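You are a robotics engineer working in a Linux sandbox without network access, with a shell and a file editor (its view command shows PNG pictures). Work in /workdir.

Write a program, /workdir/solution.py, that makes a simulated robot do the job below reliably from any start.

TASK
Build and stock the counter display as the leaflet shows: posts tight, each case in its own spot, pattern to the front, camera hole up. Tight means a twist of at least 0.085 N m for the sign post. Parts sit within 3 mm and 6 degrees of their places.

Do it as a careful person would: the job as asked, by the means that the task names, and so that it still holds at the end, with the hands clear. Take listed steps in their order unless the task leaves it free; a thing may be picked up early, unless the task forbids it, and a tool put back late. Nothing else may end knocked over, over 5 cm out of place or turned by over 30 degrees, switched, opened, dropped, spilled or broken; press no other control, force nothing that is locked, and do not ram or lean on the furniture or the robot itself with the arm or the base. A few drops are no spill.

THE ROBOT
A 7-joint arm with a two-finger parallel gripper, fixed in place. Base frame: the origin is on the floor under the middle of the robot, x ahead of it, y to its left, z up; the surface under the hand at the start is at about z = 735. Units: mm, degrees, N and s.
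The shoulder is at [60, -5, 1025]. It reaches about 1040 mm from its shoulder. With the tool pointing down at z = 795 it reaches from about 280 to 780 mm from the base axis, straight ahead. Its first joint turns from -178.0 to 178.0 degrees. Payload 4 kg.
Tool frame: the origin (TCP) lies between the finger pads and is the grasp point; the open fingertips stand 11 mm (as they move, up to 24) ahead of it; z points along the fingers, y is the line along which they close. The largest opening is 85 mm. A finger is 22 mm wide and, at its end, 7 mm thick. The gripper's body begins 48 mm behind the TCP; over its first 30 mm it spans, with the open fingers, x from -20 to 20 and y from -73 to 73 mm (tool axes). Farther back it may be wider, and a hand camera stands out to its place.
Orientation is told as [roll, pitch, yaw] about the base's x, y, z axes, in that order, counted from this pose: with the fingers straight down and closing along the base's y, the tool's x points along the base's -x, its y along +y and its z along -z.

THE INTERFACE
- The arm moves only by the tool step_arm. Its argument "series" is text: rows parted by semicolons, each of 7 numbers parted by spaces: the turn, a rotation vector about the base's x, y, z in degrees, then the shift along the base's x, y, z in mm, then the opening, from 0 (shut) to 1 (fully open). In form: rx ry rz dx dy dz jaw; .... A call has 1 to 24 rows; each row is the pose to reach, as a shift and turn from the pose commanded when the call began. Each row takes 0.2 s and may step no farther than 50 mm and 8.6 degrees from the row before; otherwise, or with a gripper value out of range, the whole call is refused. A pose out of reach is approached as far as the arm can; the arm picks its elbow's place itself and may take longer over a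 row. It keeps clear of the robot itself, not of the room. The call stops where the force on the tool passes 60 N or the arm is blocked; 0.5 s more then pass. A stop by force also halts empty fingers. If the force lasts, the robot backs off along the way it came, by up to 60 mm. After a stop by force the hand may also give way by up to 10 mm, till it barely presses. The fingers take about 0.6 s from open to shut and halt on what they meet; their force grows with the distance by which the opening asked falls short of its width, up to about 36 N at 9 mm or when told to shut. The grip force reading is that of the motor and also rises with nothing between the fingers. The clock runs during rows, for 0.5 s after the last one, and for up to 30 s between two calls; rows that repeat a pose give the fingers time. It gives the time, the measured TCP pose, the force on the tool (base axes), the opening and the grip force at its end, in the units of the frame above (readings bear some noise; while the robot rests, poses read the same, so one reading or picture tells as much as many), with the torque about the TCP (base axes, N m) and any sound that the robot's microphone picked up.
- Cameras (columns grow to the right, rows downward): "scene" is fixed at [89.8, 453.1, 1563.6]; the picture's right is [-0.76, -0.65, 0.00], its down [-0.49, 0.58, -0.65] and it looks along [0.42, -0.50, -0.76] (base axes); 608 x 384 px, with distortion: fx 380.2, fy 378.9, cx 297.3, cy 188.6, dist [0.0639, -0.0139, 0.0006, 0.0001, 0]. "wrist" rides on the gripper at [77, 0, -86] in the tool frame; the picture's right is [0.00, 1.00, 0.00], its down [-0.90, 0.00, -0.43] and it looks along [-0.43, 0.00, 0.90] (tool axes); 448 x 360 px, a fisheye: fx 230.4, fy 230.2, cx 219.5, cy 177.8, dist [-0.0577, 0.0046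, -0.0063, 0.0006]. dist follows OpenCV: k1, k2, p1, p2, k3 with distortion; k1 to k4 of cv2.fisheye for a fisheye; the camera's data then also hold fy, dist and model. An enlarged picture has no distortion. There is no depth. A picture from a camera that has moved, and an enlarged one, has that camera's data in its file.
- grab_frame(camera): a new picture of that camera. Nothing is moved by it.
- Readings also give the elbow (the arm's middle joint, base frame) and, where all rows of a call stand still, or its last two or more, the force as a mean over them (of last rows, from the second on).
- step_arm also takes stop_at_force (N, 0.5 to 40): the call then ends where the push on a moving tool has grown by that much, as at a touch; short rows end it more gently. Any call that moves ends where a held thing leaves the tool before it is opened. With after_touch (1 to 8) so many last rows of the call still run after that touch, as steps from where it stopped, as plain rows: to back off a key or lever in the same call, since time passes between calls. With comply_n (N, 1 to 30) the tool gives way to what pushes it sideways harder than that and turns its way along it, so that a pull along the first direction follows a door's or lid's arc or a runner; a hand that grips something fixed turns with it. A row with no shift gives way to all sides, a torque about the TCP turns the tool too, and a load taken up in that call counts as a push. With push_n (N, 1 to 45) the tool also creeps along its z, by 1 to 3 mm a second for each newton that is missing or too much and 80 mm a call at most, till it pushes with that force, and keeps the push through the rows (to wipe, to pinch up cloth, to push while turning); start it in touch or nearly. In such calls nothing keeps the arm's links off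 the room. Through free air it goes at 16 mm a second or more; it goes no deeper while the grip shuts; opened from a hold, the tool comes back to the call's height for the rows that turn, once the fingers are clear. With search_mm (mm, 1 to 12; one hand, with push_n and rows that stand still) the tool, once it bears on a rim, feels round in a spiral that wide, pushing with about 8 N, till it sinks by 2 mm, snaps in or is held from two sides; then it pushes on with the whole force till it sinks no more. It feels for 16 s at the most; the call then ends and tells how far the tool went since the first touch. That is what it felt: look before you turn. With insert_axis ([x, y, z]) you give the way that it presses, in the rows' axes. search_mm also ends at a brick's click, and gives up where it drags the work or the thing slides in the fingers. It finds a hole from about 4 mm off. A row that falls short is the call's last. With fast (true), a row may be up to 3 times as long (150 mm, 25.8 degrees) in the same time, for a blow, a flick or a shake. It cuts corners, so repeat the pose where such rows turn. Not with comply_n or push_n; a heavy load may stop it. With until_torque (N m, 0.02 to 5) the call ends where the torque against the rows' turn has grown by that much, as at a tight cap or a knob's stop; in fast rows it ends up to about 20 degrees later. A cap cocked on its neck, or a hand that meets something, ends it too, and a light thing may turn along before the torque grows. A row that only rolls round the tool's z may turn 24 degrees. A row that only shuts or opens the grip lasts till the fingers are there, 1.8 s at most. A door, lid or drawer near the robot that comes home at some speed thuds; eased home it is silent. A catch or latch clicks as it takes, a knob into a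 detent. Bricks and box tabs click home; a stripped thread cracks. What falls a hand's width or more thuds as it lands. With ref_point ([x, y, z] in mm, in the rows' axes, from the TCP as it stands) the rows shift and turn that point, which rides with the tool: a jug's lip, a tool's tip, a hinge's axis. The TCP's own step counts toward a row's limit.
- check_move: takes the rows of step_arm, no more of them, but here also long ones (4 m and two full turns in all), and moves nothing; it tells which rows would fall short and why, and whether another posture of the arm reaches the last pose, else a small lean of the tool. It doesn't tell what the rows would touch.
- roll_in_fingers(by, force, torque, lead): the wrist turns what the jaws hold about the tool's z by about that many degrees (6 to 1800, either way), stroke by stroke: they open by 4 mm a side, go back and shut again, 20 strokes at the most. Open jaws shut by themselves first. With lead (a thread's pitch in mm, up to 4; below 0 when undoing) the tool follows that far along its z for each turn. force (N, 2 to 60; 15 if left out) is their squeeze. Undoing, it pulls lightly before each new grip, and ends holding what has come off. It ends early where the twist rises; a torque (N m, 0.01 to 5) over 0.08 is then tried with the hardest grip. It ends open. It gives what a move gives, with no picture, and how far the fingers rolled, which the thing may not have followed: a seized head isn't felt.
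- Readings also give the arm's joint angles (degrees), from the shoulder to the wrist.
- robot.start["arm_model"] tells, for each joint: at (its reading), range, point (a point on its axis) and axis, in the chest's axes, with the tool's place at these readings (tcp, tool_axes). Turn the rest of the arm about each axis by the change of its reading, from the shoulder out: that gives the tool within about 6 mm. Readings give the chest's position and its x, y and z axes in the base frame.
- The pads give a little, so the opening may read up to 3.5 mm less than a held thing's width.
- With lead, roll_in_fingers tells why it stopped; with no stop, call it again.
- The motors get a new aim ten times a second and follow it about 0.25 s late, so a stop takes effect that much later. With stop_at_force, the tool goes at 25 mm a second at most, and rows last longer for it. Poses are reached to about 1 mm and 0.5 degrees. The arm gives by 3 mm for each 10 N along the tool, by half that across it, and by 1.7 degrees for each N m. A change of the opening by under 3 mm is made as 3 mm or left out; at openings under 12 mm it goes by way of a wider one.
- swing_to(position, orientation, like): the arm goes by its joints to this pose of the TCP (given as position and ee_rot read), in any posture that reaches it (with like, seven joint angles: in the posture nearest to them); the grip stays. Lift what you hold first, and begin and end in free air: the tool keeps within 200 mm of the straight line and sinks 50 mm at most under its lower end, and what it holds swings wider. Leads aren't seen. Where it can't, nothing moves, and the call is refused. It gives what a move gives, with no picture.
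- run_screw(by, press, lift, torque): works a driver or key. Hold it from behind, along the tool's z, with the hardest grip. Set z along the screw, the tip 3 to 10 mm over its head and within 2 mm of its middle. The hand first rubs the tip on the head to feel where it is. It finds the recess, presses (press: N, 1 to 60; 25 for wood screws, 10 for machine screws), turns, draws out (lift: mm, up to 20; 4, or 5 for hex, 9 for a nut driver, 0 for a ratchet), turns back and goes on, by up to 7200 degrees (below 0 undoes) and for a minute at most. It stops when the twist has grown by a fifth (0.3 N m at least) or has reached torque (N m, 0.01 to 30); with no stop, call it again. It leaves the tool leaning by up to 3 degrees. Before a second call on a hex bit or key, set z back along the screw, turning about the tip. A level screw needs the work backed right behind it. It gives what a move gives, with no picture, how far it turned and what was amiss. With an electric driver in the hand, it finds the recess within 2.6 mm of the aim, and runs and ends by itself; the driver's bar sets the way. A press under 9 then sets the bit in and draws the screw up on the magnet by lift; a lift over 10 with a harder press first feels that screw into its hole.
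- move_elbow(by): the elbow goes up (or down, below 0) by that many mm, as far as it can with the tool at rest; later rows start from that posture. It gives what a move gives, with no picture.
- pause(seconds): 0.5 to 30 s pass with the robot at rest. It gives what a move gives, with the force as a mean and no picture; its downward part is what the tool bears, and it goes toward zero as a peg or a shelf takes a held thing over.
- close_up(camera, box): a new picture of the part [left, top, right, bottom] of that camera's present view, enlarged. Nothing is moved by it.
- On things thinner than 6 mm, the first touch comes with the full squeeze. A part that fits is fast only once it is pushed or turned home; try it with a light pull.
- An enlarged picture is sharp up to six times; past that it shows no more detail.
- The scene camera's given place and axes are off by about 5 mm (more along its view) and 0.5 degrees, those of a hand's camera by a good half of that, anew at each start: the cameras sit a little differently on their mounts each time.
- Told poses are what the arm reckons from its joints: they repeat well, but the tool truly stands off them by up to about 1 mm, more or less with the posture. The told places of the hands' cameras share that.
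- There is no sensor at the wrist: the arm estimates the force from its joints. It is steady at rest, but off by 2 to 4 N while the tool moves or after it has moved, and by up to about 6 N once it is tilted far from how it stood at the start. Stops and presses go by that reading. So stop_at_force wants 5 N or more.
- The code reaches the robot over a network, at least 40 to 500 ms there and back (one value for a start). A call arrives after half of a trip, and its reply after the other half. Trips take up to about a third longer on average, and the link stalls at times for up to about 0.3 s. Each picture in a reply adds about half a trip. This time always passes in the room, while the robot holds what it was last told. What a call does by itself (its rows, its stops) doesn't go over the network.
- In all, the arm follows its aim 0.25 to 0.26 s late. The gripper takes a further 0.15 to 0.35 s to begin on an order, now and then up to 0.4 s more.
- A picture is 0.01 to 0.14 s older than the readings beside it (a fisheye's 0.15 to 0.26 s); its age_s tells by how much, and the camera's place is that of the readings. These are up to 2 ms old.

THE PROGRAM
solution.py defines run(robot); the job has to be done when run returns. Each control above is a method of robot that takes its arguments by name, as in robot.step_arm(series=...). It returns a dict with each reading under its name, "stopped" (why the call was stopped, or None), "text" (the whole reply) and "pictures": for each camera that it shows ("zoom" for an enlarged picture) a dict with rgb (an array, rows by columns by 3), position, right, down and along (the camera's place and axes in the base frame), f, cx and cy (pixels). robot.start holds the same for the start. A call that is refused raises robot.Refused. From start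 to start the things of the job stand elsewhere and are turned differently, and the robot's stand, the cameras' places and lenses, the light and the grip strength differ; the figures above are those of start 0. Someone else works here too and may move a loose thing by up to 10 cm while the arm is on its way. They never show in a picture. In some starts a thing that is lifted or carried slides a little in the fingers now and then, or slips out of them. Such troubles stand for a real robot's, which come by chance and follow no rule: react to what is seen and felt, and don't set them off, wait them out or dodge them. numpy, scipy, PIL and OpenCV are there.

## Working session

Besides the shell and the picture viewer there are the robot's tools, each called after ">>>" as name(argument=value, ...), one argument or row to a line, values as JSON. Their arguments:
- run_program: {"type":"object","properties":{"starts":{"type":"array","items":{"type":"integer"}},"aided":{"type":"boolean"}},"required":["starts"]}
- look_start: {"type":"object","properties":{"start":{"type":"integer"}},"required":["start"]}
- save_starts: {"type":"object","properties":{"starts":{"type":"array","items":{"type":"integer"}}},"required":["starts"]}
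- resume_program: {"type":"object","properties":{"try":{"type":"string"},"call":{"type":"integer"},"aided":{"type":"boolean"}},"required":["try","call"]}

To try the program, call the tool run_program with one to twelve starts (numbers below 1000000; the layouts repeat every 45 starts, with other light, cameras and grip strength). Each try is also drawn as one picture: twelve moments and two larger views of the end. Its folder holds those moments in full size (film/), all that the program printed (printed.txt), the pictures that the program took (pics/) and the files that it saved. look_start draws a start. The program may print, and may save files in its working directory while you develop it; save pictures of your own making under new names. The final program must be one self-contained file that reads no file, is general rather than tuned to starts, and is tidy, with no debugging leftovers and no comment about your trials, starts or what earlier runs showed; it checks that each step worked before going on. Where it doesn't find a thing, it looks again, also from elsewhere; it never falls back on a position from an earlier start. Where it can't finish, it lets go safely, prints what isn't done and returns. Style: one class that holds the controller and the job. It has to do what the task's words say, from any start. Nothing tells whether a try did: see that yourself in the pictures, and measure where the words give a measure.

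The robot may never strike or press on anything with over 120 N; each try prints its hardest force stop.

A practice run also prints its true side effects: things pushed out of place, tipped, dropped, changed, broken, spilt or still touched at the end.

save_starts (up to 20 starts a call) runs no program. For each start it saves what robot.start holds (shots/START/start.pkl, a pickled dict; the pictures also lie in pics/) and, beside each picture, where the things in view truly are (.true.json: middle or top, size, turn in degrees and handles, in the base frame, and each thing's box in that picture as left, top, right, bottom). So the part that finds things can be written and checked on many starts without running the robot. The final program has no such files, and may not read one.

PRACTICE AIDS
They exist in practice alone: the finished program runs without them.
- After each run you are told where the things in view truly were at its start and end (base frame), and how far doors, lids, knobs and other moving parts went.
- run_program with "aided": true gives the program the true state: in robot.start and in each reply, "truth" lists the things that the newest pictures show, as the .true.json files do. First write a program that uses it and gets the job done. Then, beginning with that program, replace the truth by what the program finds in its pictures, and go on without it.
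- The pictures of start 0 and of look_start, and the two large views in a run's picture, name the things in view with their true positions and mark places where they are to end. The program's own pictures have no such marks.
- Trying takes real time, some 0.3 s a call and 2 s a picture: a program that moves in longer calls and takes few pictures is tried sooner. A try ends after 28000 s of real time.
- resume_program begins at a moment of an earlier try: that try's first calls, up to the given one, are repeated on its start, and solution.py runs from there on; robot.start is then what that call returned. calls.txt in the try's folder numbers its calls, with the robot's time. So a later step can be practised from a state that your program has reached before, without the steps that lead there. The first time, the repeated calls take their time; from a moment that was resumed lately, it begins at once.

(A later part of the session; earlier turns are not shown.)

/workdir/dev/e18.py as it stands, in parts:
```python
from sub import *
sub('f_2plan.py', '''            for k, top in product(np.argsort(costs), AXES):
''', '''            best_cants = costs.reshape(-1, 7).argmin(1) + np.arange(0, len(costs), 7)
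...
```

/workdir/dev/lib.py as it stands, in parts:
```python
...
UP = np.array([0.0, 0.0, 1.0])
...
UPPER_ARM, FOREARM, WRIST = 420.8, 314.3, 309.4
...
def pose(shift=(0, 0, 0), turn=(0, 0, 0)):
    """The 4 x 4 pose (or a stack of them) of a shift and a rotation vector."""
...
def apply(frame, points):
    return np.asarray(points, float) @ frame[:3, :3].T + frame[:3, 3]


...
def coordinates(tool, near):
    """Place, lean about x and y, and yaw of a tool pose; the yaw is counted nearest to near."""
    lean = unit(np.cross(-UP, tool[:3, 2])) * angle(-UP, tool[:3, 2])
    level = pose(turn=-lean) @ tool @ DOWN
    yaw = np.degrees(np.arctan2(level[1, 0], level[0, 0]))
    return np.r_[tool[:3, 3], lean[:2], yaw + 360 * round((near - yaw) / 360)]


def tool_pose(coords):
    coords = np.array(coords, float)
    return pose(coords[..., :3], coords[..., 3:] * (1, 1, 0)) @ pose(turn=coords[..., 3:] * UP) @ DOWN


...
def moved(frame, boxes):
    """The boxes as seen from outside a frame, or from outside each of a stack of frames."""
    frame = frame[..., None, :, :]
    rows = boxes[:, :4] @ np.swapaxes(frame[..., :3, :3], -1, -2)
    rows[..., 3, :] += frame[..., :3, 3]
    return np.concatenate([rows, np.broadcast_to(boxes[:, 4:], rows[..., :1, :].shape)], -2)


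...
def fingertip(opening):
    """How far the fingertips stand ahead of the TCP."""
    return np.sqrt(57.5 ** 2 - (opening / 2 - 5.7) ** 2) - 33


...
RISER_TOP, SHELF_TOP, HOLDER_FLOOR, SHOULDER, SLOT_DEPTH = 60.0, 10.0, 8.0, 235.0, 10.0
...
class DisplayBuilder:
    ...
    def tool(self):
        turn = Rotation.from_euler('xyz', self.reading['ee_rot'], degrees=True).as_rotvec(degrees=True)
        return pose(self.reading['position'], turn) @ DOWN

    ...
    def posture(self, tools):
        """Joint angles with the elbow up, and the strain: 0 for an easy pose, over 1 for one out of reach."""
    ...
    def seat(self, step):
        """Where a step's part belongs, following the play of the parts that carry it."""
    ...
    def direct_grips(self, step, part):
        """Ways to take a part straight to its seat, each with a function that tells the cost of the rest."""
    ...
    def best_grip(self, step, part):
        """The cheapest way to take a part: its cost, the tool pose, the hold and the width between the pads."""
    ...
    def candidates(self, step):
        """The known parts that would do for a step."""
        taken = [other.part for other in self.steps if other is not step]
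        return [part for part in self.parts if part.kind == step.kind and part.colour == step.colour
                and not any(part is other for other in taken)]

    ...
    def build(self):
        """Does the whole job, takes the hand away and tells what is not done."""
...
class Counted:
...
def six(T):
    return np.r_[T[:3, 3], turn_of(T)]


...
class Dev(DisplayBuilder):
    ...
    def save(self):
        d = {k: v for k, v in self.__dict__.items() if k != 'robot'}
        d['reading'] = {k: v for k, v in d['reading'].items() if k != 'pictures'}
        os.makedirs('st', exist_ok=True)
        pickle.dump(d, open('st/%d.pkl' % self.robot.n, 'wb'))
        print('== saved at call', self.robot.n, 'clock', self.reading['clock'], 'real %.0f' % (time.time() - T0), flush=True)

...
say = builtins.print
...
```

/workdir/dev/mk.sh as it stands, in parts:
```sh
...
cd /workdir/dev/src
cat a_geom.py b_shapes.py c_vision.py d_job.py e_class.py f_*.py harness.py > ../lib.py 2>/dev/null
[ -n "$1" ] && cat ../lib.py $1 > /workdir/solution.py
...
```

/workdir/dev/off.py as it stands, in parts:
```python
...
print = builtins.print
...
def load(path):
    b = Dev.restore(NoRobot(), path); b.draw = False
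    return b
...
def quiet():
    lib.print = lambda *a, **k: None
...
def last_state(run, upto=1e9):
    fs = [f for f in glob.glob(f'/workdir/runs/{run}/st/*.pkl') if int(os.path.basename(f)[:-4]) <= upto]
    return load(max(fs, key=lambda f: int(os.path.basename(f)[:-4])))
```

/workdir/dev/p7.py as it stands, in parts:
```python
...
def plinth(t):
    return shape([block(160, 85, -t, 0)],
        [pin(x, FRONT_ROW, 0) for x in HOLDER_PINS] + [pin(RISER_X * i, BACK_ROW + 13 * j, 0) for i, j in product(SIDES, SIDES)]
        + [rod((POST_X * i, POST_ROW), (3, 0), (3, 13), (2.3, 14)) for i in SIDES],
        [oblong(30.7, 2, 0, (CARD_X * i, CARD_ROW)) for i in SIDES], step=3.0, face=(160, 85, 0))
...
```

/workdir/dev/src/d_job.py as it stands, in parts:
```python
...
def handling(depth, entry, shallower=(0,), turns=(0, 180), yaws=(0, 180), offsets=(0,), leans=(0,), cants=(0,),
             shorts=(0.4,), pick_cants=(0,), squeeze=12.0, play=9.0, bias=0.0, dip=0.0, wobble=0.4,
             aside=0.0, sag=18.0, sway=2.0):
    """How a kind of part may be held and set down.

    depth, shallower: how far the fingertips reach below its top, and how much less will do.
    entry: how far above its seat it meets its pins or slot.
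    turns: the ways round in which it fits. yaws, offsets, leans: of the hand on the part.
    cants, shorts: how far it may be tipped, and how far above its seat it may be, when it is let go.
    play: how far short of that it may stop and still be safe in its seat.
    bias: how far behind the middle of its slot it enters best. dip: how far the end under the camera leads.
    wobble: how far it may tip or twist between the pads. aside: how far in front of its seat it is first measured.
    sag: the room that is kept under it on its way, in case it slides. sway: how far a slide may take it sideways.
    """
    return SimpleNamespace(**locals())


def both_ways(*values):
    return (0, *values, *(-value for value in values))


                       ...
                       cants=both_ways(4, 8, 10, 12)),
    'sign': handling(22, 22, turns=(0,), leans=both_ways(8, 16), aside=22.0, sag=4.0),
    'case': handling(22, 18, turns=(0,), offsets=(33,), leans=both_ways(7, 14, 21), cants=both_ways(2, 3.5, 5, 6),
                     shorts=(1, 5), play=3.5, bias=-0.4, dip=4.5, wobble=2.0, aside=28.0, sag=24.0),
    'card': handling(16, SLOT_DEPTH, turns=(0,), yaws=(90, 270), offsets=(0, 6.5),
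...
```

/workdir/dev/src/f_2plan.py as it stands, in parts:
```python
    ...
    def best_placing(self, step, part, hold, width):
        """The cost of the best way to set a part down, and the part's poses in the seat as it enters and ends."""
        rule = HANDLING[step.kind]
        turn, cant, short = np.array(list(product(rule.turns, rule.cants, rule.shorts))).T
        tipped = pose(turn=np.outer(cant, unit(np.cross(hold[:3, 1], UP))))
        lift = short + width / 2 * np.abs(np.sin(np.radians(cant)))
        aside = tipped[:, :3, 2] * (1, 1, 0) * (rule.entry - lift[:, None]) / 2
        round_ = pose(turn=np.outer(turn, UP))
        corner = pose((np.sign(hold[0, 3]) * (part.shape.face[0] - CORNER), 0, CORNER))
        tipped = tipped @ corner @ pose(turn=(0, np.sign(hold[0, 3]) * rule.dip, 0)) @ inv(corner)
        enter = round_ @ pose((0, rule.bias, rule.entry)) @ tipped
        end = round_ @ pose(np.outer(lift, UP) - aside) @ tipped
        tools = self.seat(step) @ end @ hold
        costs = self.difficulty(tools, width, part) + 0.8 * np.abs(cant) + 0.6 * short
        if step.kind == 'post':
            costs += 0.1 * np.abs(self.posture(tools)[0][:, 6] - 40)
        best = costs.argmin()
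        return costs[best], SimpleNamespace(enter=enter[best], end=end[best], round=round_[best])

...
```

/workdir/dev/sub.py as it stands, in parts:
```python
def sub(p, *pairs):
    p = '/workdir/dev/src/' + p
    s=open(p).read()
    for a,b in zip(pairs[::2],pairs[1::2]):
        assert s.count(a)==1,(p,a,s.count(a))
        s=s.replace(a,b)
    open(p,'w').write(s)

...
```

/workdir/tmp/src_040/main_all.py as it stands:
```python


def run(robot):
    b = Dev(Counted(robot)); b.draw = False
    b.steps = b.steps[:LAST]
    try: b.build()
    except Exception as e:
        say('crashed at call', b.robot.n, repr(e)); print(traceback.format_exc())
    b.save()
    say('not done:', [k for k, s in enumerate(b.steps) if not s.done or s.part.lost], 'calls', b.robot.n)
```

```bash
cd /workdir; for r in 20 25 28; do grep -B7 -A3 "did not close" runs/052_start$r/log.txt | cut -c1-230; n=$(grep -B7 "did not close" runs/052_start$r/log.txt | grep -o "^   \[[0-9]*\]" | tail -1 | tr -dc 0-9); awk -v n=$n '$1>n+3 && $1<n+12' runs/052_start$r/moves.txt | cut -c1-140; echo; done
```

```text
  inspected holder [-0.09  0.09  0.12  0.    0.   -0.35] on plinth [-99.78  28.32  70.12   0.     0.    -0.11]
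== saved at call 357 clock 957.2 real 757
=== step 6 holder purple install
   [362] fit#222 holder 0.99 d=[ 1.02  0.28  0.01 -0.11 -0.7   0.14] -> [591.45 -62.23 736.21   0.5   -0.62  96.16]
   [363] fit#223 holder 0.98 d=[-0.94 -0.34 -1.45  0.47 -0.    0.09] -> [591.87 -63.44 734.75   0.36   0.4   96.26]
  take holder purple hold [ -2.94   0.    31.31  -0.    -7.   180.  ] cost 8.1  tool [592.41 -66.35 766.06   6.96   0.76 -83.74] j (array([-10.94,  50.19,   0.  ,  84.53,   0.  ,  47.71, 113.44]), np.float64(0.0))
  sank, left 0.6 F [1.0, -0.5, 0.7]
holder: the fingers did not close on the part
== saved at call 373 clock 995.6 real 795
=== step 6 holder purple install
   [377] fit#224 holder 0.06 d=[-0.13 -1.66  0.24  0.73 -0.02 -0.11] -> [593.75 -63.37 734.99   0.56   0.6   96.15]
367 step_arm 983.2 [592.2, -66.4, 791.6] [0.0, 7.3, -83.5] [0.2, -0.3, 0.6] 37.0 [-21.9, 49.7, -19.0, 83.2, 9.5, 51.0, 99.5] -0.000 -0.000 -
368 step_arm 985.9 [592.1, -66.2, 766.7] [0.0, 7.3, -83.5] [1.0, -0.5, 0.7] 37.0 [-21.6, 52.0, -18.5, 83.9, 10.1, 48.0, 99.3] 0.000 0.000 0.
369 step_arm 987.5 [592.2, -66.2, 766.9] [0.0, 7.3, -83.4] [0.9, -0.6, 0.8] 11.6 [-21.6, 52.0, -18.5, 83.9, 10.1, 48.0, 99.3] 0.000 0.000 0.
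370 step_arm 989.0 [592.2, -66.2, 766.8] [0.0, 7.3, -83.4] [0.9, -0.6, 0.8] 18.8 [-21.6, 52.0, -18.5, 83.9, 10.1, 48.0, 99.3] 0.000 0.000 0.
371 step_arm 991.8 [592.6, -66.2, 788.2] [0.0, 7.3, -83.4] [0.3, -0.9, -1.2] 18.8 [-21.9, 50.1, -19.1, 83.3, 9.7, 50.6, 99.3] 0.000 -0.000 0
372 step_arm 993.7 [592.7, -66.4, 813.5] [0.0, 7.3, -83.4] [0.1, 0.1, -1.0] 18.8 [-22.2, 47.9, -19.7, 82.4, 9.3, 53.7, 99.4] 0.000 -0.000 0.
373 step_arm 995.6 [592.6, -66.4, 813.3] [0.0, 7.3, -83.5] [0.2, 0.1, -1.0] 85.1 [-22.2, 47.9, -19.7, 82.4, 9.3, 53.7, 99.4] 0.000 0.000 0.0
374 step_arm 1000.2 [652.4, -68.3, 839.7] [0.1, 0.1, -83.9] [-0.2, -0.7, -0.2] 85.1 [-14.2, 50.6, -15.4, 68.6, 13.3, 62.4, 94.2] -7.255 -0.8

== saved at call 350 clock 959.7 real 707
=== step 9 holder purple install
   [356] fit#177 holder 0.95 d=[ 0.13 -0.28 -0.31 -1.06  0.88  0.31] -> [354.76 244.96 740.64   0.11   0.61  90.01]
   [356] fit#178 holder 0.90 d=[-0.73 -0.88  0.09 -0.27  0.69  0.08] -> [304.8  245.05 739.29  -0.76   0.33  90.05]
   [357] fit#179 holder 0.88 d=[0.56 0.53 0.   0.04 0.12 0.05] -> [354.45 245.67 740.64  -0.06   0.13  90.07]
  take holder purple hold [-0.    0.   37.15  0.   -0.    0.  ] cost 53.8  tool [354.46 245.72 777.79   0.    -0.    90.07] j (array([  39.83,   35.26,    0.  ,  118.18,    0.  ,   26.56, -129.76]), np.float64(0.0))
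  sank, left -0.2 F [-0.3, -0.9, 0.5]
holder: the fingers did not close on the part
== saved at call 371 clock 1004.6 real 744
=== step 9 holder purple install
   [375] fit#180 holder 0.07 d=[-0.17  0.22  0.13  0.11 -0.22 -0.34] -> [354.24 245.55 740.77   0.26  -0.09  89.73]
361 step_arm 982.9 [354.1, 245.7, 804.1] [-0.2, -0.1, 90.0] [0.0, -1.0, 0.4] 36.8 [40.6, 31.6, 1.3, 117.5, -1.3, 30.7, -128.4] 0.000 0.000 0
362 step_arm 985.4 [355.1, 245.8, 803.6] [-0.2, -0.1, 90.0] [1.2, -0.5, -1.1] 36.8 [40.7, 31.7, 1.4, 117.4, -1.5, 30.7, -128.2] 0.000 0.000 
363 step_arm 987.7 [354.0, 245.5, 803.9] [-0.2, -0.1, 90.0] [0.2, -2.1, -0.1] 36.8 [40.8, 31.6, 1.6, 117.6, -1.6, 30.7, -128.1] 0.000 0.000 
364 step_arm 990.1 [355.0, 245.6, 804.0] [-0.2, -0.1, 90.0] [-0.3, -1.5, 1.2] 36.8 [40.8, 31.6, 1.7, 117.4, -1.7, 30.8, -127.9] 0.000 0.000 
365 step_arm 992.5 [354.1, 245.7, 803.2] [-0.2, -0.1, 90.0] [0.7, -1.2, -0.4] 36.8 [41.0, 31.6, 1.9, 117.6, -1.9, 30.6, -127.9] 0.000 0.000 
366 step_arm 995.2 [354.4, 245.9, 777.6] [-0.2, -0.1, 90.0] [-0.3, -0.9, 0.5] 36.8 [41.0, 35.1, 1.8, 118.4, -2.3, 26.3, -127.4] 0.000 0.000 
367 step_arm 996.7 [354.4, 246.0, 777.8] [-0.2, -0.1, 90.0] [-0.2, -0.9, 0.5] 11.5 [41.0, 35.1, 1.8, 118.4, -2.3, 26.3, -127.4] 0.000 0.000 
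368 step_arm 998.2 [354.4, 246.0, 777.8] [-0.2, -0.1, 90.0] [-0.3, -0.9, 0.4] 18.9 [41.0, 35.1, 1.8, 118.4, -2.3, 26.3, -127.4] 0.000 0.000 

  inspected holder [0.42 0.21 0.11 0.   0.   0.1 ] on plinth [-99.68  28.12  70.11   0.     0.    -0.03]
== saved at call 232 clock 684.6 real 505
=== step 6 holder purple install
   [238] fit#143 holder 1.00 d=[ 1.65 -0.68  1.47 -0.05 -0.32  0.34] -> [492.07 531.29 735.59   0.4   -0.18 150.2 ]
   [239] fit#144 holder 0.93 d=[-0.49 -0.26 -0.22 -0.5  -0.02 -0.09] -> [492.75 531.18 735.38  -0.14  -0.66 150.11]
  take holder purple hold [ -2.94  -0.    31.31  -0.    -7.   180.  ] cost 8.5  tool [495.19 529.51 766.69   3.49   6.07 -29.89] j (array([ 47.49,  69.5 ,   0.  ,  38.75,   0.  ,  73.4 , 104.75]), np.float64(0.0))
  sank, left 0.6 F [-1.1, 1.9, -1.0]
holder: the fingers did not close on the part
== saved at call 250 clock 723.4 real 552
=== step 6 holder purple install
   [254] fit#145 holder 0.05 d=[ 0.65 -1.83 -0.06  0.81  0.15  0.38] -> [492.99 532.89 735.32   0.09   1.11 150.48]
243 step_arm 709.7 [495.3, 529.9, 792.4] [-0.3, 7.0, -29.8] [-1.3, 0.8, 1.0] 37.2 [46.1, 68.4, -4.8, 36.6, -2.4, 76.8, 102.8] -0.000 -0.000 
244 step_arm 712.0 [495.2, 529.2, 792.7] [-0.3, 7.0, -29.8] [-0.9, 0.8, -1.7] 37.2 [46.0, 68.3, -4.9, 36.9, -2.3, 76.6, 102.8] -0.000 -0.000
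245 step_arm 714.6 [495.4, 529.3, 767.3] [-0.2, 7.0, -29.8] [-1.1, 1.9, -1.0] 37.2 [46.0, 70.0, -5.1, 37.9, -2.2, 74.0, 103.0] 0.000 0.000 0
246 step_arm 716.0 [495.4, 529.3, 767.2] [-0.2, 7.0, -29.8] [-1.1, 2.1, -1.0] 12.4 [46.0, 70.0, -5.1, 37.9, -2.2, 74.0, 103.0] 0.000 0.000 0
247 step_arm 717.3 [495.4, 529.3, 767.2] [-0.2, 7.0, -29.8] [-1.1, 2.0, -1.0] 19.2 [46.0, 70.0, -5.1, 37.9, -2.2, 74.0, 103.0] 0.000 0.000 0
248 step_arm 719.9 [495.1, 529.1, 789.1] [-0.2, 7.0, -29.8] [-1.3, 1.6, -2.5] 19.2 [46.0, 68.4, -5.2, 37.2, -2.1, 76.1, 102.8] -0.000 -0.000
249 step_arm 721.6 [495.6, 529.7, 814.0] [-0.2, 7.0, -29.8] [-2.1, 0.5, -2.1] 19.2 [46.0, 67.2, -5.4, 35.3, -1.9, 79.3, 102.4] -0.000 -0.000
250 step_arm 723.4 [495.5, 529.6, 813.9] [-0.2, 7.0, -29.8] [-2.2, 0.5, -2.1] 85.2 [46.0, 67.2, -5.4, 35.3, -1.9, 79.3, 102.4] 0.000 0.000 0
```

```bash
cd /workdir/dev; cat > t51.py <<'E'
from off import *
quiet()
seen = {}
for d in sorted(glob.glob('/workdir/runs/0[345]*'))[::-1]:
    k = int(d.split('start')[1]) % 45
    fs = glob.glob(d + '/st/*.pkl')
    if k in seen or not fs: continue
    try: b = load(min(fs, key=lambda f: int(os.path.basename(f)[:-4])))
    except Exception as e: continue
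    if b.plinth is None: continue
    seen[k] = (os.path.basename(d), six(b.plinth.pose)[[0,1,5]].round(), round(norm((b.seat(b.steps[11]) if len(b.steps) > 11 and b.steps[0].part else b.plinth.pose @ pose((0, 71, 0)))[:2, 3] - b.shoulder[:2])), b.shoulder.round())
for k in sorted(seen): print(k, *seen[k])
E
python t51.py; grep -n "=== step 4" -A70 /workdir/runs/052_start20/log.txt | grep -v "fit#.*plinth" | cut -c1-170 | head -60
```

```text
0 049_start90 [475. -96. -90.] 495 [  60.    0. 1025.]
1 051_start91 [371. 379. -46.] 561 [  60.    0. 1025.]
2 051_start92 [439. 375. -45.] 604 [  60.   -0. 1025.]
3 051_start93 [ 484. -170.  -90.] 523 [  60.   -0. 1025.]
4 051_start94 [444. 317. -33.] 566 [  60.   -0. 1025.]
5 051_start95 [367. 374. -45.] 555 [  60.   -0. 1025.]
6 051_start96 [471. 357. -45.] 615 [  60.   -0. 1025.]
7 051_start97 [ 476. -145.  -90.] 508 [  60.   -0. 1025.]
8 051_start98 [403. 409. -45.] 605 [  60.   -0. 1025.]
9 051_start99 [482.  45. -91.] 495 [  60.   -0. 1025.]
10 051_start100 [473. 339. -45.] 605 [  60.    0. 1025.]
11 049_start56 [424.   5. -90.] 436 [  60.   -0. 1025.]
12 049_start57 [333. 411. -45.] 563 [  60.   -0. 1025.]
13 049_start58 [475. -96. -90.] 496 [  60.    0. 1025.]
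14 045_start59 [480. 279. -45.] 574 [  60.    0. 1025.]
15 050_start60 [ 427. -144.  -89.] 462 [  60.    0. 1025.]
16 045_start61 [439. 315. -45.] 564 [  60.   -0. 1025.]
17 049_start62 [475. -95. -90.] 495 [  60.   -0. 1025.]
18 045_start63 [442. 383. -45.] 612 [  60.    0. 1025.]
19 045_start64 [403. 338. -45.] 553 [  60.    0. 1025.]
20 052_start20 [425. -44. -90.] 438 [  60.   -0. 1025.]
21 052_start21 [474.   5. -90.] 485 [  60.    0. 1025.]
22 052_start22 [330. 418. -45.] 567 [  60.   -0. 1025.]
23 052_start23 [403. 339. -45.] 553 [  60.    0. 1025.]
24 052_start24 [504. 315. -44.] 615 [  60.    0. 1025.]
25 052_start25 [475.   6. -90.] 486 [  60.    0. 1025.]
26 052_start26 [474. 269. -45.] 563 [  60.   -0. 1025.]
27 052_start27 [509. 374. -45.] 655 [  60.    0. 1025.]
28 052_start28 [404. 339. -45.] 554 [  60.    0. 1025.]
29 052_start29 [475.   5. -90.] 486 [  60.    0. 1025.]
168:=== step 4 shelf wood install
169-   [183] fit#121 shelf 0.95 d=[-0.14  0.22 -1.01 -0.02 -0.   -0.08] -> [269.67 -44.14 740.38  -0.01  -0.02  89.99]
170-   [184] fit#122 shelf 0.96 d=[-0.24 -0.31  0.65  0.02 -0.05  0.04] -> [269.98 -44.38 741.04   0.05  -0.02  90.02]
171-  take shelf wood hold [ -2.28   0.    24.57  -0.    -6.   180.  ] cost 20.2  tool [272.25 -46.67 768.62   6.01   5.98 -90.29] j (array([-17.89,  30.84,   0.  , 141.6
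172-  sank, left -0.5 F [1.2, -1.2, 0.3]
173-  taken width 46.5 force [1.2, -1.2, -1.5] [-25.2, 22.3, -9.2, 139.1, -0.6, 26.5, 106.8]
174-   [196] fit#123 shelf 0.69 d=[-0.56  0.31 -1.13 -0.03  0.01 -0.01] -> [454.94 -42.08 856.67   0.3   -0.11 -89.37]
176-   [197] fit#125 riser 0.00 d=[ 0.  0.  0. -0. -0. -0.] -> [453.18 106.81 758.78   0.01   0.     0.54]
177-   [197] fit#126 riser 0.00 d=[-0.  0. -0.  0.  0. -0.] -> [ 456.41 -193.31  758.7     0.      0.01    0.48]
178-  lined up shelf end [0.  0.  0.4 0.  0.  0. ] grip [ -1.74   0.3   26.42   0.03  -5.72 180.  ] [13.1, 24.0, 19.9, 111.2, -3.4, 45.2, -81.9]
179-   [199] fit#127 shelf 0.68 d=[-0.29  0.    0.24 -0.02  0.   -0.03] -> [454.4  -43.21 829.62  -0.42  -0.02 -89.39]
181-   [200] fit#129 riser 0.00 d=[-0.  0.  0.  0. -0. -0.] -> [453.16 106.63 758.83   0.01   0.     0.55]
182-   [200] fit#130 riser 0.00 d=[ 0.  0.  0.  0. -0.  0.] -> [ 456.46 -193.49  758.73    0.01    0.01    0.5 ]
183-   [203] step_arm stopped: stopped in row 9: the force on the tool changed by as much as was asked; the commanded pose now lies on the row's line, as far along as the
184-  sank, left 2.8 F [1.0, -1.1, 0.8]
185-   [206] fit#131 shelf 0.66 d=[ 0.07 -0.12 -0.16 -0.02 -0.    0.11] -> [454.91 -43.02 856.08  -0.03   0.07 -89.48]
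187-   [207] fit#133 riser 0.00 d=[-0.  0.  0.  0.  0.  0.] -> [453.49 106.57 758.83   0.01   0.     0.52]
188-   [207] fit#134 riser 0.00 d=[ 0. -0.  0.  0.  0.  0.] -> [ 456.66 -193.56  758.73    0.01    0.01    0.47]
189-  lined up shelf end [0.  0.  0.4 0.  0.  0. ] grip [  -1.53    0.17   26.52    0.07   -5.72 -179.92] [13.3, 24.3, 20.3, 111.0, -3.5, 45.5, -81.7]
190-   [209] fit#135 shelf 0.65 d=[ 0.07 -0.01 -0.23 -0.05 -0.   -0.  ] -> [455.01 -44.37 829.82  -0.07   0.11 -89.49]
192-   [210] fit#137 riser 0.00 d=[ 0.  0.  0. -0.  0.  0.] -> [453.1  106.69 758.95   0.01   0.     0.53]
193-   [210] fit#138 riser 0.00 d=[ 0.  0.  0. -0. -0. -0.] -> [ 456.32 -193.43  758.86    0.      0.01    0.48]
194-   [214] step_arm stopped: stopped in row 5: the force on the tool changed by as much as was asked; the commanded pose now lies on the row's line, as far along as the
195-  NOTE caught 5
196-  sank, left 5.4 F [1.0, -0.8, -0.2]
197-   [217] fit#139 shelf 0.74 d=[ 0.29 -0.04  0.11  0.05 -0.02 -0.37] -> [455.45 -43.9  855.18   0.04   0.07 -89.08]
199-   [218] fit#141 riser 0.00 d=[-0. -0. -0. -0.  0.  0.] -> [453.23 106.91 758.91   0.01   0.     0.55]
200-   [218] fit#142 riser 0.00 d=[ 0. -0.  0.  0. -0.  0.] -> [ 456.53 -193.21  758.82    0.01    0.01    0.5 ]
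201-  lined up shelf end [0.  0.  0.4 0.  0.  0. ] grip [ -1.64  -0.04  27.12   0.6   -6.17 179.81] [13.9, 24.0, 20.8, 111.6, -3.3, 44.5, -81.7]
202-   [220] fit#143 shelf 0.71 d=[ 0.17 -0.03 -0.17 -0.01 -0.03  0.08] -> [455.22 -42.88 829.68   0.06  -0.36 -89.12]
204-   [221] fit#145 riser 0.00 d=[ 0.  0.  0.  0.  0. -0.] -> [453.02 106.66 759.06   0.01   0.     0.54]
205-   [221] fit#146 riser 0.00 d=[ 0.  0.  0. -0.  0. -0.] -> [ 456.27 -193.46  758.97    0.      0.01    0.49]
206-   [225] step_arm stopped: stopped in row 9: the force on the tool changed by as much as was asked; the commanded pose now lies on the row's line, as far along as the
207-  sank, left 2.5 F [-0.8, 0.1, 1.4]
208-   [228] fit#147 shelf 0.61 d=[-0.15 -0.16 -0.27 -0.01 -0.01  0.09] -> [454.58 -42.9  856.24   0.07  -0.36 -89.32]
210-   [229] fit#149 riser 0.00 d=[-0. -0. -0. -0.  0. -0.] -> [453.33 106.76 759.01   0.02   0.01   0.53]
211-   [229] fit#150 riser 0.00 d=[-0. -0.  0. -0. -0. -0.] -> [ 456.56 -193.36  758.9     0.01    0.01    0.48]
212-  lined up shelf end [0.  0.  0.4 0.  0.  0. ] grip [  -1.57   -0.29   26.94    0.93   -6.78 -179.95] [14.8, 23.8, 21.4, 112.1, -3.1, 44.1, -82.3]
213-   [231] fit#151 shelf 0.71 d=[ 0.05  0.04 -0.21 -0.07  0.01 -0.  ] -> [454.62 -43.8  830.28   0.06  -0.1  -89.99]
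215-   [232] fit#153 riser 0.00 d=[ 0.  0.  0.  0. -0.  0.] -> [453.08 106.89 758.91   0.01   0.     0.55]
216-   [232] fit#154 riser 0.00 d=[ 0. -0.  0. -0.  0.  0.] -> [ 456.37 -193.24  758.82    0.      0.01    0.5 ]
217-   [238] step_arm stopped: stopped in row 5: the force on the tool changed by as much as was asked; the commanded pose now lies on the row's line, as far along as the
218-  NOTE caught 6
219-  sank, left 6.1 F [0.9, -0.1, 0.6]
220-   [241] fit#155 shelf 0.66 d=[ 0.2   0.02  0.87  0.03 -0.03 -0.23] -> [454.24 -43.4  855.04  -0.08   0.07 -89.07]
222-   [242] fit#157 riser 0.00 d=[-0.  0.  0. -0. -0.  0.] -> [453.17 106.93 758.73   0.01   0.     0.55]
223-   [242] fit#158 riser 0.00 d=[0. 0. 0. 0. 0. 0.] -> [ 456.47 -193.19  758.65    0.      0.01    0.5 ]
224-  lined up shelf end [0.  0.  0.4 0.  0.  0. ] grip [ -2.18  -0.2   27.26   1.11  -8.59 180.  ] [15.5, 23.9, 22.1, 112.2, -3.0, 44.0, -82.4]
225-   [244] fit#159 shelf 0.66 d=[ 0.1  -0.16  0.11 -0.    0.01 -0.16] -> [454.32 -44.4  829.65   0.03  -0.07 -89.25]
227-   [245] fit#161 riser 0.00 d=[ 0.  0. -0. -0. -0.  0.] -> [453.23 106.72 758.75   0.01   0.     0.55]
228-   [245] fit#162 riser 0.00 d=[-0. -0.  0.  0.  0. -0.] -> [ 456.56 -193.4   758.67    0.      0.01    0.5 ]
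229-  sank, left 2.2 F [-0.5, -1.2, 4.7]
230-   [254] fit#163 shelf 0.74 d=[ 0.33  0.1  -0.26 -0.02  0.01  0.04] -> [454.81 -43.19 855.63  -0.08  -0.17 -89.5 ]
232-   [255] fit#165 riser 0.00 d=[-0.  0.  0.  0.  0.  0.] -> [453.15 106.7  758.66   0.01   0.     0.56]
233-   [255] fit#166 riser 0.00 d=[ 0.  0. -0.  0.  0. -0.] -> [ 456.49 -193.42  758.59    0.      0.01    0.5 ]
234-  lined up shelf end [0.  0.  0.4 0.  0.  0. ] grip [ -2.41  -0.26  26.98   1.21  -7.74 179.79] [17.4, 23.9, 23.3, 112.6, -2.1, 43.4, -84.3]
235-   [257] fit#167 shelf 0.71 d=[-0.11  0.    0.01  0.01 -0.02  0.05] -> [454.11 -42.18 830.    -0.05  -0.17 -89.54]
237-   [258] fit#169 riser 0.00 d=[-0.  0.  0.  0.  0.  0.] -> [453.2  106.6  758.76   0.01   0.     0.53]
238-   [258] fit#170 riser 0.00 d=[0. 0. 0. 0. 0. 0.] -> [ 456.41 -193.53  758.67    0.      0.01    0.48]
--
```

```bash
cd /workdir/dev; cat > t52.py <<'E'
from off import *
quiet()
def sweep(yaw, u, v):
    b = last_state('052_start25', 45)
    new = pose(turn=(yaw + 90) * UP) @ pose((u, v, b.deck), -90 * UP)
    change = new @ inv(b.plinth.pose)
    for p in b.parts: p.pose = change @ p.pose
    b.keep_out[2:] = list(moved(change, np.array(b.keep_out[2:])))
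    out = []
    for k, step in enumerate(b.steps):
        plans = [(b.best_grip(step, p), p) for p in b.candidates(step)[:3]]
        plan, part = min(plans, key=lambda q: q[0].cost)
        if plan.cost > 150: out.append('%d:%s %.0f%s' % (k, step.kind, plan.cost, 'P' * plan.parks))
        if step.kind == 'post':
            t = tool_pose((*apply(b.seat(step), (SHOULDER - 32 + fingertip(14)) * UP), 0, 0, 180))
            r = norm(t[:3, 3] + WRIST * UP - b.shoulder)
            if r > 720: out.append('%d:screw reach %.0f' % (k, r))
        step.part = part; part.pose = b.seat(step); part.carrier = b.plinth; step.done = True
    print(yaw, u, v, out, flush=True)
for a in sys.argv[1:]: sweep(*map(float, a.split(',')))
E
ls /workdir/runs/052_start25/st | sort -n | head -3; (time python t52.py -45,625,-95 -45,625,-145 -45,625,5 -45,675,-45 -45,575,-195 -45,475,55) > /tmp/a.txt 2>&1 & python t52.py -90,375,-45 -90,425,55 -90,525,-145 -90,475,-195 -90,425,-195 -45,575,105; wait; cat /tmp/a.txt
```

```text
28.pkl
69.pkl
114.pkl
-90.0 375.0 -45.0 ['4:shelf 177P', '18:card 655']
-90.0 425.0 55.0 []
-90.0 525.0 -145.0 []
-90.0 475.0 -195.0 []
-90.0 425.0 -195.0 []
-45.0 575.0 105.0 ['16:case 541']
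-45.0 625.0 -95.0 ['1:screw reach 720', '11:sign 574']
-45.0 625.0 -145.0 ['1:screw reach 732', '11:sign 612']
-45.0 625.0 5.0 ['11:sign 553', '16:case 539']
-45.0 675.0 -45.0 ['0:screw reach 758', '1:screw reach 759', '11:sign 720', '16:case 603']
-45.0 575.0 -195.0 ['11:sign 538']
-45.0 475.0 55.0 []

real	2m42.362s
user	2m37.387s
sys	0m1.375s
```

```bash
cd /workdir/dev; cat > t53.py <<'E'
from off import *
quiet()
def setup(yaw, u, v, K):
    b = last_state('052_start25', 45)
    new = pose(turn=(yaw + 90) * UP) @ pose((u, v, b.deck), -90 * UP)
    change = new @ inv(b.plinth.pose)
    for p in b.parts: p.pose = change @ p.pose
    b.keep_out[2:] = list(moved(change, np.array(b.keep_out[2:])))
    for step in b.steps[:K]:
        part = b.candidates(step)[0]
        step.part = part; part.pose = b.seat(step); part.carrier = b.plinth; step.done = True
    return b
if __name__ == '__main__':
  for a in sys.argv[1:]:
    yaw, u, v, K = map(int, a.split(','))
    b = setup(yaw, u, v, K); step = b.steps[K]; part = b.candidates(step)[0]
    print(a, six(part.pose))
    res = []
    for plan in b.direct_grips(step, part):
        cost, end = plan.rest()
        t = b.seat(step) @ end.end @ plan.hold
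        res.append((plan.cost + cost, '%.0f + %.0f hold %s pick reach %.0f strain %.2f place reach %.0f strain %.2f end %s' % (plan.cost, cost, coordinates(plan.hold, 0).round(), norm(plan.tool[:3,3] - WRIST * plan.tool[:3,2] - b.shoulder), b.posture(plan.tool)[1], norm(t[:3,3] - WRIST * t[:3,2] - b.shoulder), b.posture(t)[1], six(end.end).round(1))))
    for r in sorted(res)[:8]: print('  ', r[1])
E
python t53.py -45,625,5,16 -45,575,105,16 -90,375,-45,18
```

```text
-45,625,5,16 [230.57 768.09 746.1    1.9   -0.78 -44.92]
   530 + 9 hold [ 42.   0. 154.  -0.  21. 180.] pick reach 721 strain 0.75 place reach 554 strain 0.00 end [-0.8  0.6  4.   6.   4.5  0.2]
   563 + 8 hold [ 39.   0. 153.   0.  14. 180.] pick reach 739 strain 1.38 place reach 549 strain 0.00 end [-0.8  0.6  4.   6.   4.5  0.2]
   588 + 17 hold [-24.   0. 154.  -0.  21.   0.] pick reach 748 strain 1.72 place reach 549 strain 0.00 end [ 0.8  0.5  3.9  5.  -4.5 -0.2]
   616 + 7 hold [ 36.   0. 153.   0.   7. 180.] pick reach 758 strain 2.05 place reach 546 strain 0.00 end [-0.8  0.6  4.   6.   4.5  0.2]
   656 + 18 hold [-27.   0. 153.  -0.  14.   0.] pick reach 769 strain 2.45 place reach 552 strain 0.00 end [ 0.8  0.5  3.9  5.  -4.5 -0.2]
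   690 + 6 hold [ 33.   0. 152.   0.   0. 180.] pick reach 777 strain 2.76 place reach 544 strain 0.00 end [-0.8  0.6  4.   6.   4.5  0.2]
   750 + 18 hold [-30.  -0. 153.  -0.   7.   0.] pick reach 790 strain 3.21 place reach 557 strain 0.00 end [ 0.8  0.5  3.9  5.  -4.5 -0.2]
   793 + 5 hold [ 30.   0. 153.  -0.  -7. 180.] pick reach 798 strain 3.51 place reach 544 strain 0.00 end [-0.8  0.6  4.   6.   4.5  0.2]
-45,575,105,16 [124.5  803.44 746.1    1.9   -0.78 -44.92]
   532 + 9 hold [ 42.   0. 154.  -0.  21. 180.] pick reach 722 strain 0.79 place reach 491 strain 0.00 end [-0.8  0.6  4.   6.   4.5  0.2]
   579 + 8 hold [ 39.   0. 153.   0.  14. 180.] pick reach 745 strain 1.61 place reach 493 strain 0.00 end [-0.8  0.6  4.   6.   4.5  0.2]
   618 + 17 hold [-24.   0. 154.  -0.  21.   0.] pick reach 758 strain 2.07 place reach 511 strain 0.00 end [ 0.8  0.5  3.9  5.  -4.5 -0.2]
   658 + 7 hold [ 36.   0. 153.   0.   7. 180.] pick reach 769 strain 2.46 place reach 497 strain 0.00 end [-0.8  0.6  4.   6.   4.5  0.2]
   718 + 18 hold [-27.   0. 153.  -0.  14.   0.] pick reach 783 strain 2.97 place reach 522 strain 0.00 end [ 0.8  0.5  3.9  5.  -4.5 -0.2]
   767 + 6 hold [ 33.   0. 151.   0.   0. 180.] pick reach 794 strain 3.34 place reach 504 strain 0.00 end [-0.8  0.6  4.   6.   4.5  0.2]
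   855 + 18 hold [-30.   0. 153.  -0.   7.   0.] pick reach 809 strain 3.90 place reach 535 strain 0.00 end [ 0.8  0.5  3.9  5.  -4.5 -0.2]
   915 + 5 hold [ 30.   0. 153.  -0.  -7. 180.] pick reach 819 strain 4.25 place reach 512 strain 0.00 end [-0.8  0.6  4.   6.   4.5  0.2]
-90,375,-45,18 [ 311.53 -284.73  746.1     0.     -0.    -90.16]
   12 + 643 hold [ 0. -9. 50.  8. -0. 90.] pick reach 356 strain 0.00 place reach 222 strain 2.35 end [ 0.3 -0.   4.6 -0.  -6.   0. ]
   13 + 692 hold [ -0. -10.  51.  10.  -0.  90.] pick reach 350 strain 0.00 place reach 212 strain 2.97 end [ 0.3 -0.   4.6 -0.  -6.   0. ]
   3 + 773 hold [-0. -4. 51. 13. -0. 90.] pick reach 344 strain 0.02 place reach 201 strain 3.56 end [ 0.3 -0.   4.6 -0.  -6.   0. ]
   2 + 807 hold [-0. -3. 51. 10. -0. 90.] pick reach 353 strain 0.00 place reach 217 strain 2.63 end [ 0.3 -0.   4.6 -0.  -6.   0. ]
   13 + 809 hold [ -0. -11.  51.  13.  -0.  90.] pick reach 340 strain 0.03 place reach 196 strain 3.89 end [ 0.3 -0.   4.6 -0.  -6.   0. ]
   4 + 967 hold [ 0. -6. 51. 17. -0. 90.] pick reach 332 strain 0.03 place reach 180 strain 4.80 end [ 0.3 -0.   4.6 -0.  -6.   0. ]
   2 + 1008 hold [-0. -3. 50.  8. -0. 90.] pick reach 360 strain 0.00 place reach 228 strain 2.02 end [ 0.3 -0.   4.6 -0.  -6.   0. ]
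   2 + 1015 hold [ -0.  -3.  51.  10.  -0. -90.] pick reach 353 strain 0.00 place reach 217 strain 2.63 end [ 0.3 -0.   4.6 -0.  -6.   0. ]
```

```bash
cd /workdir/dev; cat sub.py; cat > e19.py <<'E'
from sub import *
sub('d_job.py', """shorts=(0.4,), pick_cants=(0,), squeeze=12.0, play=9.0, bias=0.0, dip=0.0, wobble=0.4,
             aside=0.0, sag=18.0, sway=2.0):""", """shorts=(0.4,), pick_cants=(0,), squeeze=12.0, play=9.0, bias=0.0, dip=0.0, wobble=0.4,
             aside=0.0, sag=18.0, sway=2.0, rise=0.0):""",
"""    play: how far short""", """    rise: how much higher it is let go for each degree that it is tipped, so that it does not bind on long pins.
    play: how far short""",
"""leans=both_ways(8, 16), aside=22.0, sag=4.0),""", """leans=both_ways(8, 16), cants=both_ways(3, 5, 7, 9), rise=1.4, aside=22.0,
                     sag=4.0),""",
"""offsets=(33,), leans=both_ways(7, 14, 21), cants=both_ways(2, 3.5, 5, 6),
                     shorts=(1, 5), play=3.5,""", """offsets=(33,), leans=both_ways(7, 14, 21, 28, 35),
                     cants=both_ways(2, 3.5, 5, 6), shorts=(1, 5), play=3.5,""")
sub('f_2plan.py', "lift = short + width / 2 * np.abs(np.sin(np.radians(cant)))", "lift = short + width / 2 * np.abs(np.sin(np.radians(cant))) + rule.rise * np.abs(cant)")
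E
python e19.py; ls /workdir/runs/052_start27/st | sort -n | tr '\n' ' '; grep -n "=== step 11" -B1 /workdir/runs/052_start27/log.txt | head -3; ./mk.sh main_all.py; python t53.py -45,625,-95,11 -45,625,-145,11 -45,625,5,16 -45,575,105,16 -45,575,-45,11 -90,425,5,11 | grep -A2 "^-"
```

```text
def sub(p, *pairs):
    p = '/workdir/dev/src/' + p
    s=open(p).read()
    for a,b in zip(pairs[::2],pairs[1::2]):
        assert s.count(a)==1,(p,a,s.count(a))
        s=s.replace(a,b)
    open(p,'w').write(s)

def cut(p, start, end, new):
    p='/workdir/dev/src/'+p; s=open(p).read(); i=s.index(start); j=s.index(end,i) if end else len(s)
    open(p,'w').write(s[:i]+new+s[j:])
26.pkl 38.pkl 86.pkl 121.pkl 160.pkl 191.pkl 234.pkl 267.pkl 309.pkl 343.pkl 364.pkl 498.pkl 532.pkl 574.pkl 578.pkl 613.pkl 647.pkl 681.pkl 715.pkl 749.pkl 783.pkl 813.pkl 861.pkl 907.pkl 946.pkl 992.pkl 1023.pkl 1058.pkl 1091.pkl 1125.pkl 457-== saved at call 574 clock 1661.6 real 1205
458:=== step 11 sign purple install
--
-45,625,-95,11 [ 768.02  131.71  756.1     0.      0.   -135.16]
   2 + 10 hold [ 3.  0. 54.  0.  8.  0.] pick reach 688 strain 0.00 place reach 694 strain 0.00 end [ 0.   0.7 13.4  9.  -0.   0. ]
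   2 + 10 hold [  3.   0.  54.   0.   8. 180.] pick reach 688 strain 0.00 place reach 694 strain 0.00 end [ 0.   0.7 13.4  9.  -0.   0. ]
--
-45,625,-145,11 [ 803.38   96.36  756.1     0.      0.   -135.16]
   3 + 25 hold [ 7.  0. 54. -0. 16.  0.] pick reach 684 strain 0.00 place reach 711 strain 0.39 end [-0.   0.7 13.4  9.   0.   0. ]
   4 + 25 hold [  7.   0.  54.   0.  16. 180.] pick reach 684 strain 0.00 place reach 711 strain 0.39 end [ 0.   0.7 13.4  9.  -0.   0. ]
--
-45,625,5,16 [230.57 768.09 746.1    1.9   -0.78 -44.92]
   11 + 12 hold [ 47.   0. 153.  -0.  35. 180.] pick reach 691 strain 0.00 place reach 568 strain 0.00 end [-0.8  0.6  4.   6.   4.5  0.2]
   14 + 10 hold [  45.    0.  154.    0.   28. -180.] pick reach 705 strain 0.18 place reach 561 strain 0.00 end [-0.8  0.6  4.   6.   4.5  0.2]
--
-45,575,105,16 [124.5  803.44 746.1    1.9   -0.78 -44.92]
   12 + 10 hold [  45.    0.  154.    0.   28. -180.] pick reach 701 strain 0.04 place reach 491 strain 0.00 end [-0.8  0.6  4.   6.   4.5  0.2]
   11 + 12 hold [ 47.   0. 153.  -0.  35. 180.] pick reach 682 strain 0.00 place reach 493 strain 0.00 end [-0.8  0.6  4.   6.   4.5  0.2]
--
-45,575,-45,11 [ 697.31  131.71  756.1     0.      0.   -135.16]
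   0 + 1 hold [ 0.  0. 52. -0. -0. -0.] pick reach 657 strain 0.00 place reach 688 strain 0.00 end [0.  0.  0.4 0.  0.  0. ]
   1 + 1 hold [  0.   0.  52.  -0.  -0. 180.] pick reach 657 strain 0.00 place reach 688 strain 0.00 end [0.  0.  0.4 0.  0.  0. ]
--
-90,425,5,11 [ 436.21 -349.94  756.1    -0.     -0.    179.84]
   0 + 0 hold [ 0.  0. 52.  0. -0.  0.] pick reach 522 strain 0.00 place reach 547 strain 0.00 end [0.  0.  0.4 0.  0.  0. ]
   0 + 0 hold [  0.   0.  52.   0.  -0. 180.] pick reach 522 strain 0.00 place reach 547 strain 0.00 end [0.  0.  0.4 0.  0.  0. ]
```

```bash
cd /workdir/dev; cat > src/main_sel.py <<'E'


def run(robot):
    b = Dev(Counted(robot)); b.draw = False
    b.steps = [b.steps[k] for k in SELECT]
    try: b.build()
    except Exception as e:
        say('crashed at call', b.robot.n, repr(e)); print(traceback.format_exc())
    b.save()
    say('not done:', [k for k, s in enumerate(b.steps) if not s.done or s.part.lost], 'calls', b.robot.n)


SELECT = (0, 1, 11)
E
./mk.sh main_sel.py; cat src/c_vision.py | head -130; ls /workdir/runs/051_start96/ov | awk -F_ '$1>630 && $1<700' | grep case | tr '\n' ' '; ls /workdir/runs/051_start97/ov | awk -F_ '$1>415 && $1<470' | grep sign | tr '\n' ' '
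```

```text
# ---------------------------------------------------------------- pictures

def project(view, points):
    local = apply(inv(view.camera), points)
    off = np.hypot(local[..., 0], local[..., 1]) + 1e-9
    if view.dist is None:
        scale = 1 / np.maximum(local[..., 2], 1e-3)
    else:
        slant = np.arctan2(off, local[..., 2])
        bent = np.minimum(slant, 1.2) ** 2
        scale = slant * np.polyval(np.r_[view.dist[::-1], 1], bent) / off
    return view.centre + view.focal * local[..., :2] * scale[..., None]


def inside(view, pixels, margin=3):
    return ((pixels > margin) & (pixels < np.array(view.image.shape[1::-1]) - 1 - margin)).all(-1)


def sample(image, pixels):
    return cv2.remap(image, np.clip(pixels, -9, 999).astype(np.float32), None, cv2.INTER_CUBIC,
                     borderMode=cv2.BORDER_REPLICATE)


def colour_cast(image):
    """The gains that would turn grey into the commonest nearly grey colour in the brighter half of a picture."""
    logs = np.log(image[::3, ::3].reshape(-1, 3) + 1)
    tints, cast = (logs - logs[:, 1:2])[logs[:, 1] >= np.median(logs[:, 1])], np.zeros(3)
    for reach in (0.15, 0.1, 0.07, 0.05, 0.05):
        cast = np.average(tints, 0, np.exp(-(norm(tints - cast, axis=1) / reach) ** 2) + 1e-12)
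    return np.exp(cast).astype(np.float32)


def tinted(colours, name):
    red, green, blue = np.moveaxis(np.log(np.maximum(colours, 0) + 8), -1, 0)
    r0, r1, b0, b1 = TINTS[name]
    lit = np.max([red - 0.5, green, blue - 0.5], 0) > 3.4
    return (r0 < red - green) & (red - green < r1) & (b0 < blue - green) & (blue - green < b1) & lit


def favour(view, colour):
    """How much an edge counts at each pixel: most beside the colour that is looked for."""
    if colour not in view.maps:
        wanted = cv2.morphologyEx(tinted(view.image, colour).astype(np.float32), cv2.MORPH_OPEN, np.ones((2, 2)))
        view.maps[colour] = 0.25 + 0.75 * cv2.dilate(wanted, np.ones((7, 7)))
    return view.maps[colour]


def plan_view(view, level, middle, reach, cell):
    """The picture as it would lie on a level plane, and where it covers that plane."""
    ticks = np.arange(-round(reach / cell), round(reach / cell) + 1) * cell
    x, y = np.meshgrid(middle[0] + ticks, middle[1] + ticks)
    pixels = project(view, np.dstack([x, y, np.full_like(x, level)]))
    return sample(view.image, pixels), inside(view, pixels, 1)


def spot(view, face, colour, foot, middle, reach, count):
    """Likely poses of an upright part, from the colour and the four sides of its top face."""
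    cell = float(np.clip(face[1] / 8, 1.3, 3.0))
    image, covered = plan_view(view, foot + face[2], middle, reach + face[0], cell)
    image = cv2.GaussianBlur(image, (0, 0), 0.7)
    slopes = [cv2.Sobel(np.log(np.maximum(image, 0) + 25), -1, *d) / 8 for d in ((1, 0), (0, 1))]
    layers = np.dstack([dot(slopes[0], slopes[0]), dot(slopes[1], slopes[1]), dot(*slopes), tinted(image, colour)])
    layers = (layers * covered[..., None]).astype(np.float32)
    size, mid = len(layers), len(layers) // 2
    long, short = round(face[0] / cell), round(face[1] / cell)
    peaks = []
    for yaw in np.arange(0, 180, np.clip(130 / long, 2.5, 6)):
        back = cv2.getRotationMatrix2D((mid, mid), float(yaw), 1.0)
        xx, yy, xy, tint = cv2.split(cv2.warpAffine(layers, back, (size, size)))
        c, s = back[0, :2]
        along = np.sqrt(np.abs(c * c * xx + s * s * yy + 2 * c * s * xy))
        across = np.sqrt(np.abs(xx + yy - along ** 2))
        sides = []
        for own, other, axis, offset, span in ((along, across, 1, long, (1, 2 * short - 1)),
                                               (across, along, 0, short, (2 * long - 1, 1))):
            edge = np.maximum(own - 1.5 * other, 0)
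            edge = cv2.blur(cv2.dilate(edge / (edge + 0.03), np.ones((3, 3))), span)
            sides += [np.roll(edge, offset * side, axis) for side in SIDES]
        score = (np.prod(np.array(sides) + 0.1, 0) ** 0.25 - 0.1) * cv2.blur(tint, (2 * long - 1, 2 * short - 1))
        for row, column in np.argwhere((score == cv2.dilate(score, np.ones((7, 7)))) & (score > 0.22)):
            place = back[:, :2].T @ (column - mid, row - mid) * cell
            peaks.append((score[row, column], *(place + middle[:2]), yaw))
    found = []
    for _, x, y, yaw in sorted(peaks, reverse=True):
        if len(found) < count and all(norm(other[:2, 3] - (x, y)) > face[1] + 3 for other in found):
            found.append(pose((x, y, foot), yaw * UP))
    return found


def edge_profiles(view, points, tangents, reach, colour):
    """Edge strength in the picture across each model edge, and the way in which a point's pixel moves."""
    pixels = project(view, points)
    along = unit(project(view, points + 0.05 * tangents) - pixels)
    across = along[:, ::-1] * (1, -1)
    slope = np.stack([dot(project(view, points + 0.05 * axis) - pixels, across) / 0.05 for axis in np.eye(3)], 1)
    ticks = np.arange(-2 * reach - 3, 2 * reach + 4) / 2
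    line = pixels[:, None] + ticks[:, None] * across[:, None]
    colours = np.mean([sample(view.image, line + k * along[:, None]) for k in (-2, -0.7, 0.7, 2)], 0)
    strength = norm(colours[:, 4:] - colours[:, :-4], axis=2) / 2
    left, mid, right = strength[:, :-2], strength[:, 1:-1], strength[:, 2:]
    peak = (mid >= left) & (mid > right) & (mid > 1.8) & inside(view, line[:, 3:-3], 1)
    offsets = ticks[3:-3] + 0.25 * (left - right) / np.minimum(left - 2 * mid + right, -1e-6)
    return peak * mid * sample(favour(view, colour), line[:, 3:-3]) ** 2, offsets, slope


def nearest_edges(view, points, tangents, gate, colour):
    """For each model point: how far off (mm) the picture's edge lies, which way, and how surely."""
    scale = view.focal[0] / norm(points - view.camera[:3, 3], axis=1)
    gates = np.maximum(gate * scale, 1.3)
    peaks, offsets, slope = edge_profiles(view, points, tangents, int(gates.max() * 1.5) + 1, colour)
    votes = np.sqrt(peaks) * np.exp(-(offsets / gates[:, None]) ** 2) * (np.abs(offsets) < 1.5 * gates[:, None])
    best = np.arange(len(points)), votes.argmax(1)
    gain = norm(slope, axis=1)
    trust = (votes[best] > 0) * peaks[best] / (peaks[best] + 3) / (0.12 ** 2 + (0.3 / gain) ** 2)
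    return offsets[best] / gain, slope / gain[:, None], trust, gates / gain


def leverage(frame, points, directions):
    """How far the points move along their directions for each shift and turn of a frame."""
    local = directions @ frame[:3, :3]
    return np.c_[local, np.radians(np.cross(apply(inv(frame), points), local))]


def rarity(rows, weights):
    """What each point counts for by how few others tell what it tells."""
    rare = weights * dot(rows @ inv(rows.T @ (rows * weights[:, None]) + 0.01 * np.eye(rows.shape[1])), rows)
    return rare / rare.sum()


def importance(rows, weights):
643_279_case0.jpg 646_281_case0.jpg 649_283_case0.jpg 688_294_case0.jpg 691_296_case0.jpg 694_298_case0.jpg 
```

>>> run_program(
  starts=[27],
)

```text
start 27: the program ran to its end; ended at 612 s after 168 calls; force stops 0; side effects: none; picture: runs/053_start27/film.png
truly, at the start (base frame, mm): display plinth middle [509.0, 375.0, 756.0], turned -45.0 degrees; white riser middle [540.0, 83.0, 774.0], turned 77.0 degrees; white riser middle [623.0, 60.0, 774.0], turned 86.0 degrees; display shelf middle [400.0, 265.0, 749.0], turned -45.0 degrees; header sign middle [767.0, 131.0, 782.0], turned 45.0 degrees; yellow price card middle [633.0, 159.0, 770.0], turned -45.0 degrees; red offer card middle [668.0, 194.0, 770.0], turned -45.0 degrees; purple case holder middle [197.0, 412.0, 754.0], turned 167.0 degrees; teal wave phone case middle [228.0, 624.0, 822.0], turned -45.0 degrees; purple case holder middle [255.0, 460.0, 754.0], turned -45.0 degrees; orange dotted phone case middle [122.0, 518.0, 822.0], turned -45.0 degrees; purple case holder middle [290.0, 495.0, 754.0], turned -45.0 degrees; yellow star phone case middle [264.0, 660.0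, 822.0], turned -45.0 degrees; purple case holder middle [325.0, 530.0, 754.0], turned -45.0 degrees; white heart phone case middle [158.0, 553.0, 822.0], turned -45.0 degrees; purple case holder middle [361.0, 566.0, 754.0], turned -45.0 degrees
truly, at the end (base frame, mm): display plinth middle [510.0, 377.0, 756.0], turned -44.0 degrees; white riser middle [540.0, 83.0, 774.0], turned 77.0 degrees; white riser middle [623.0, 60.0, 774.0], turned 86.0 degrees; display shelf middle [400.0, 265.0, 749.0], turned -45.0 degrees; header sign middle [560.0, 428.0, 1019.0], turned 135.0 degrees; yellow price card middle [633.0, 159.0, 770.0], turned -45.0 degrees; red offer card middle [668.0, 194.0, 770.0], turned -45.0 degrees; purple case holder middle [197.0, 412.0, 754.0], turned 167.0 degrees; teal wave phone case middle [228.0, 624.0, 822.0], turned -45.0 degrees; purple case holder middle [255.0, 460.0, 754.0], turned -45.0 degrees; orange dotted phone case middle [122.0, 518.0, 822.0], turned -45.0 degrees; purple case holder middle [290.0, 495.0, 754.0], turned -45.0 degrees; yellow star phone case middle [264.0, 660.0, 822.0], turned -45.0 degrees; purple case holder middle [325.0, 530.0, 754.0], turned -45.0 degrees; white heart phone case middle [158.0, 553.0, 822.0], turned -45.0 degrees; purple case holder middle [361.0, 566.0, 754.0], turned -45.0 degrees
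1 post [79] caught 12 [90] caught 11 [104] caught 11
not done: [] calls 168
```

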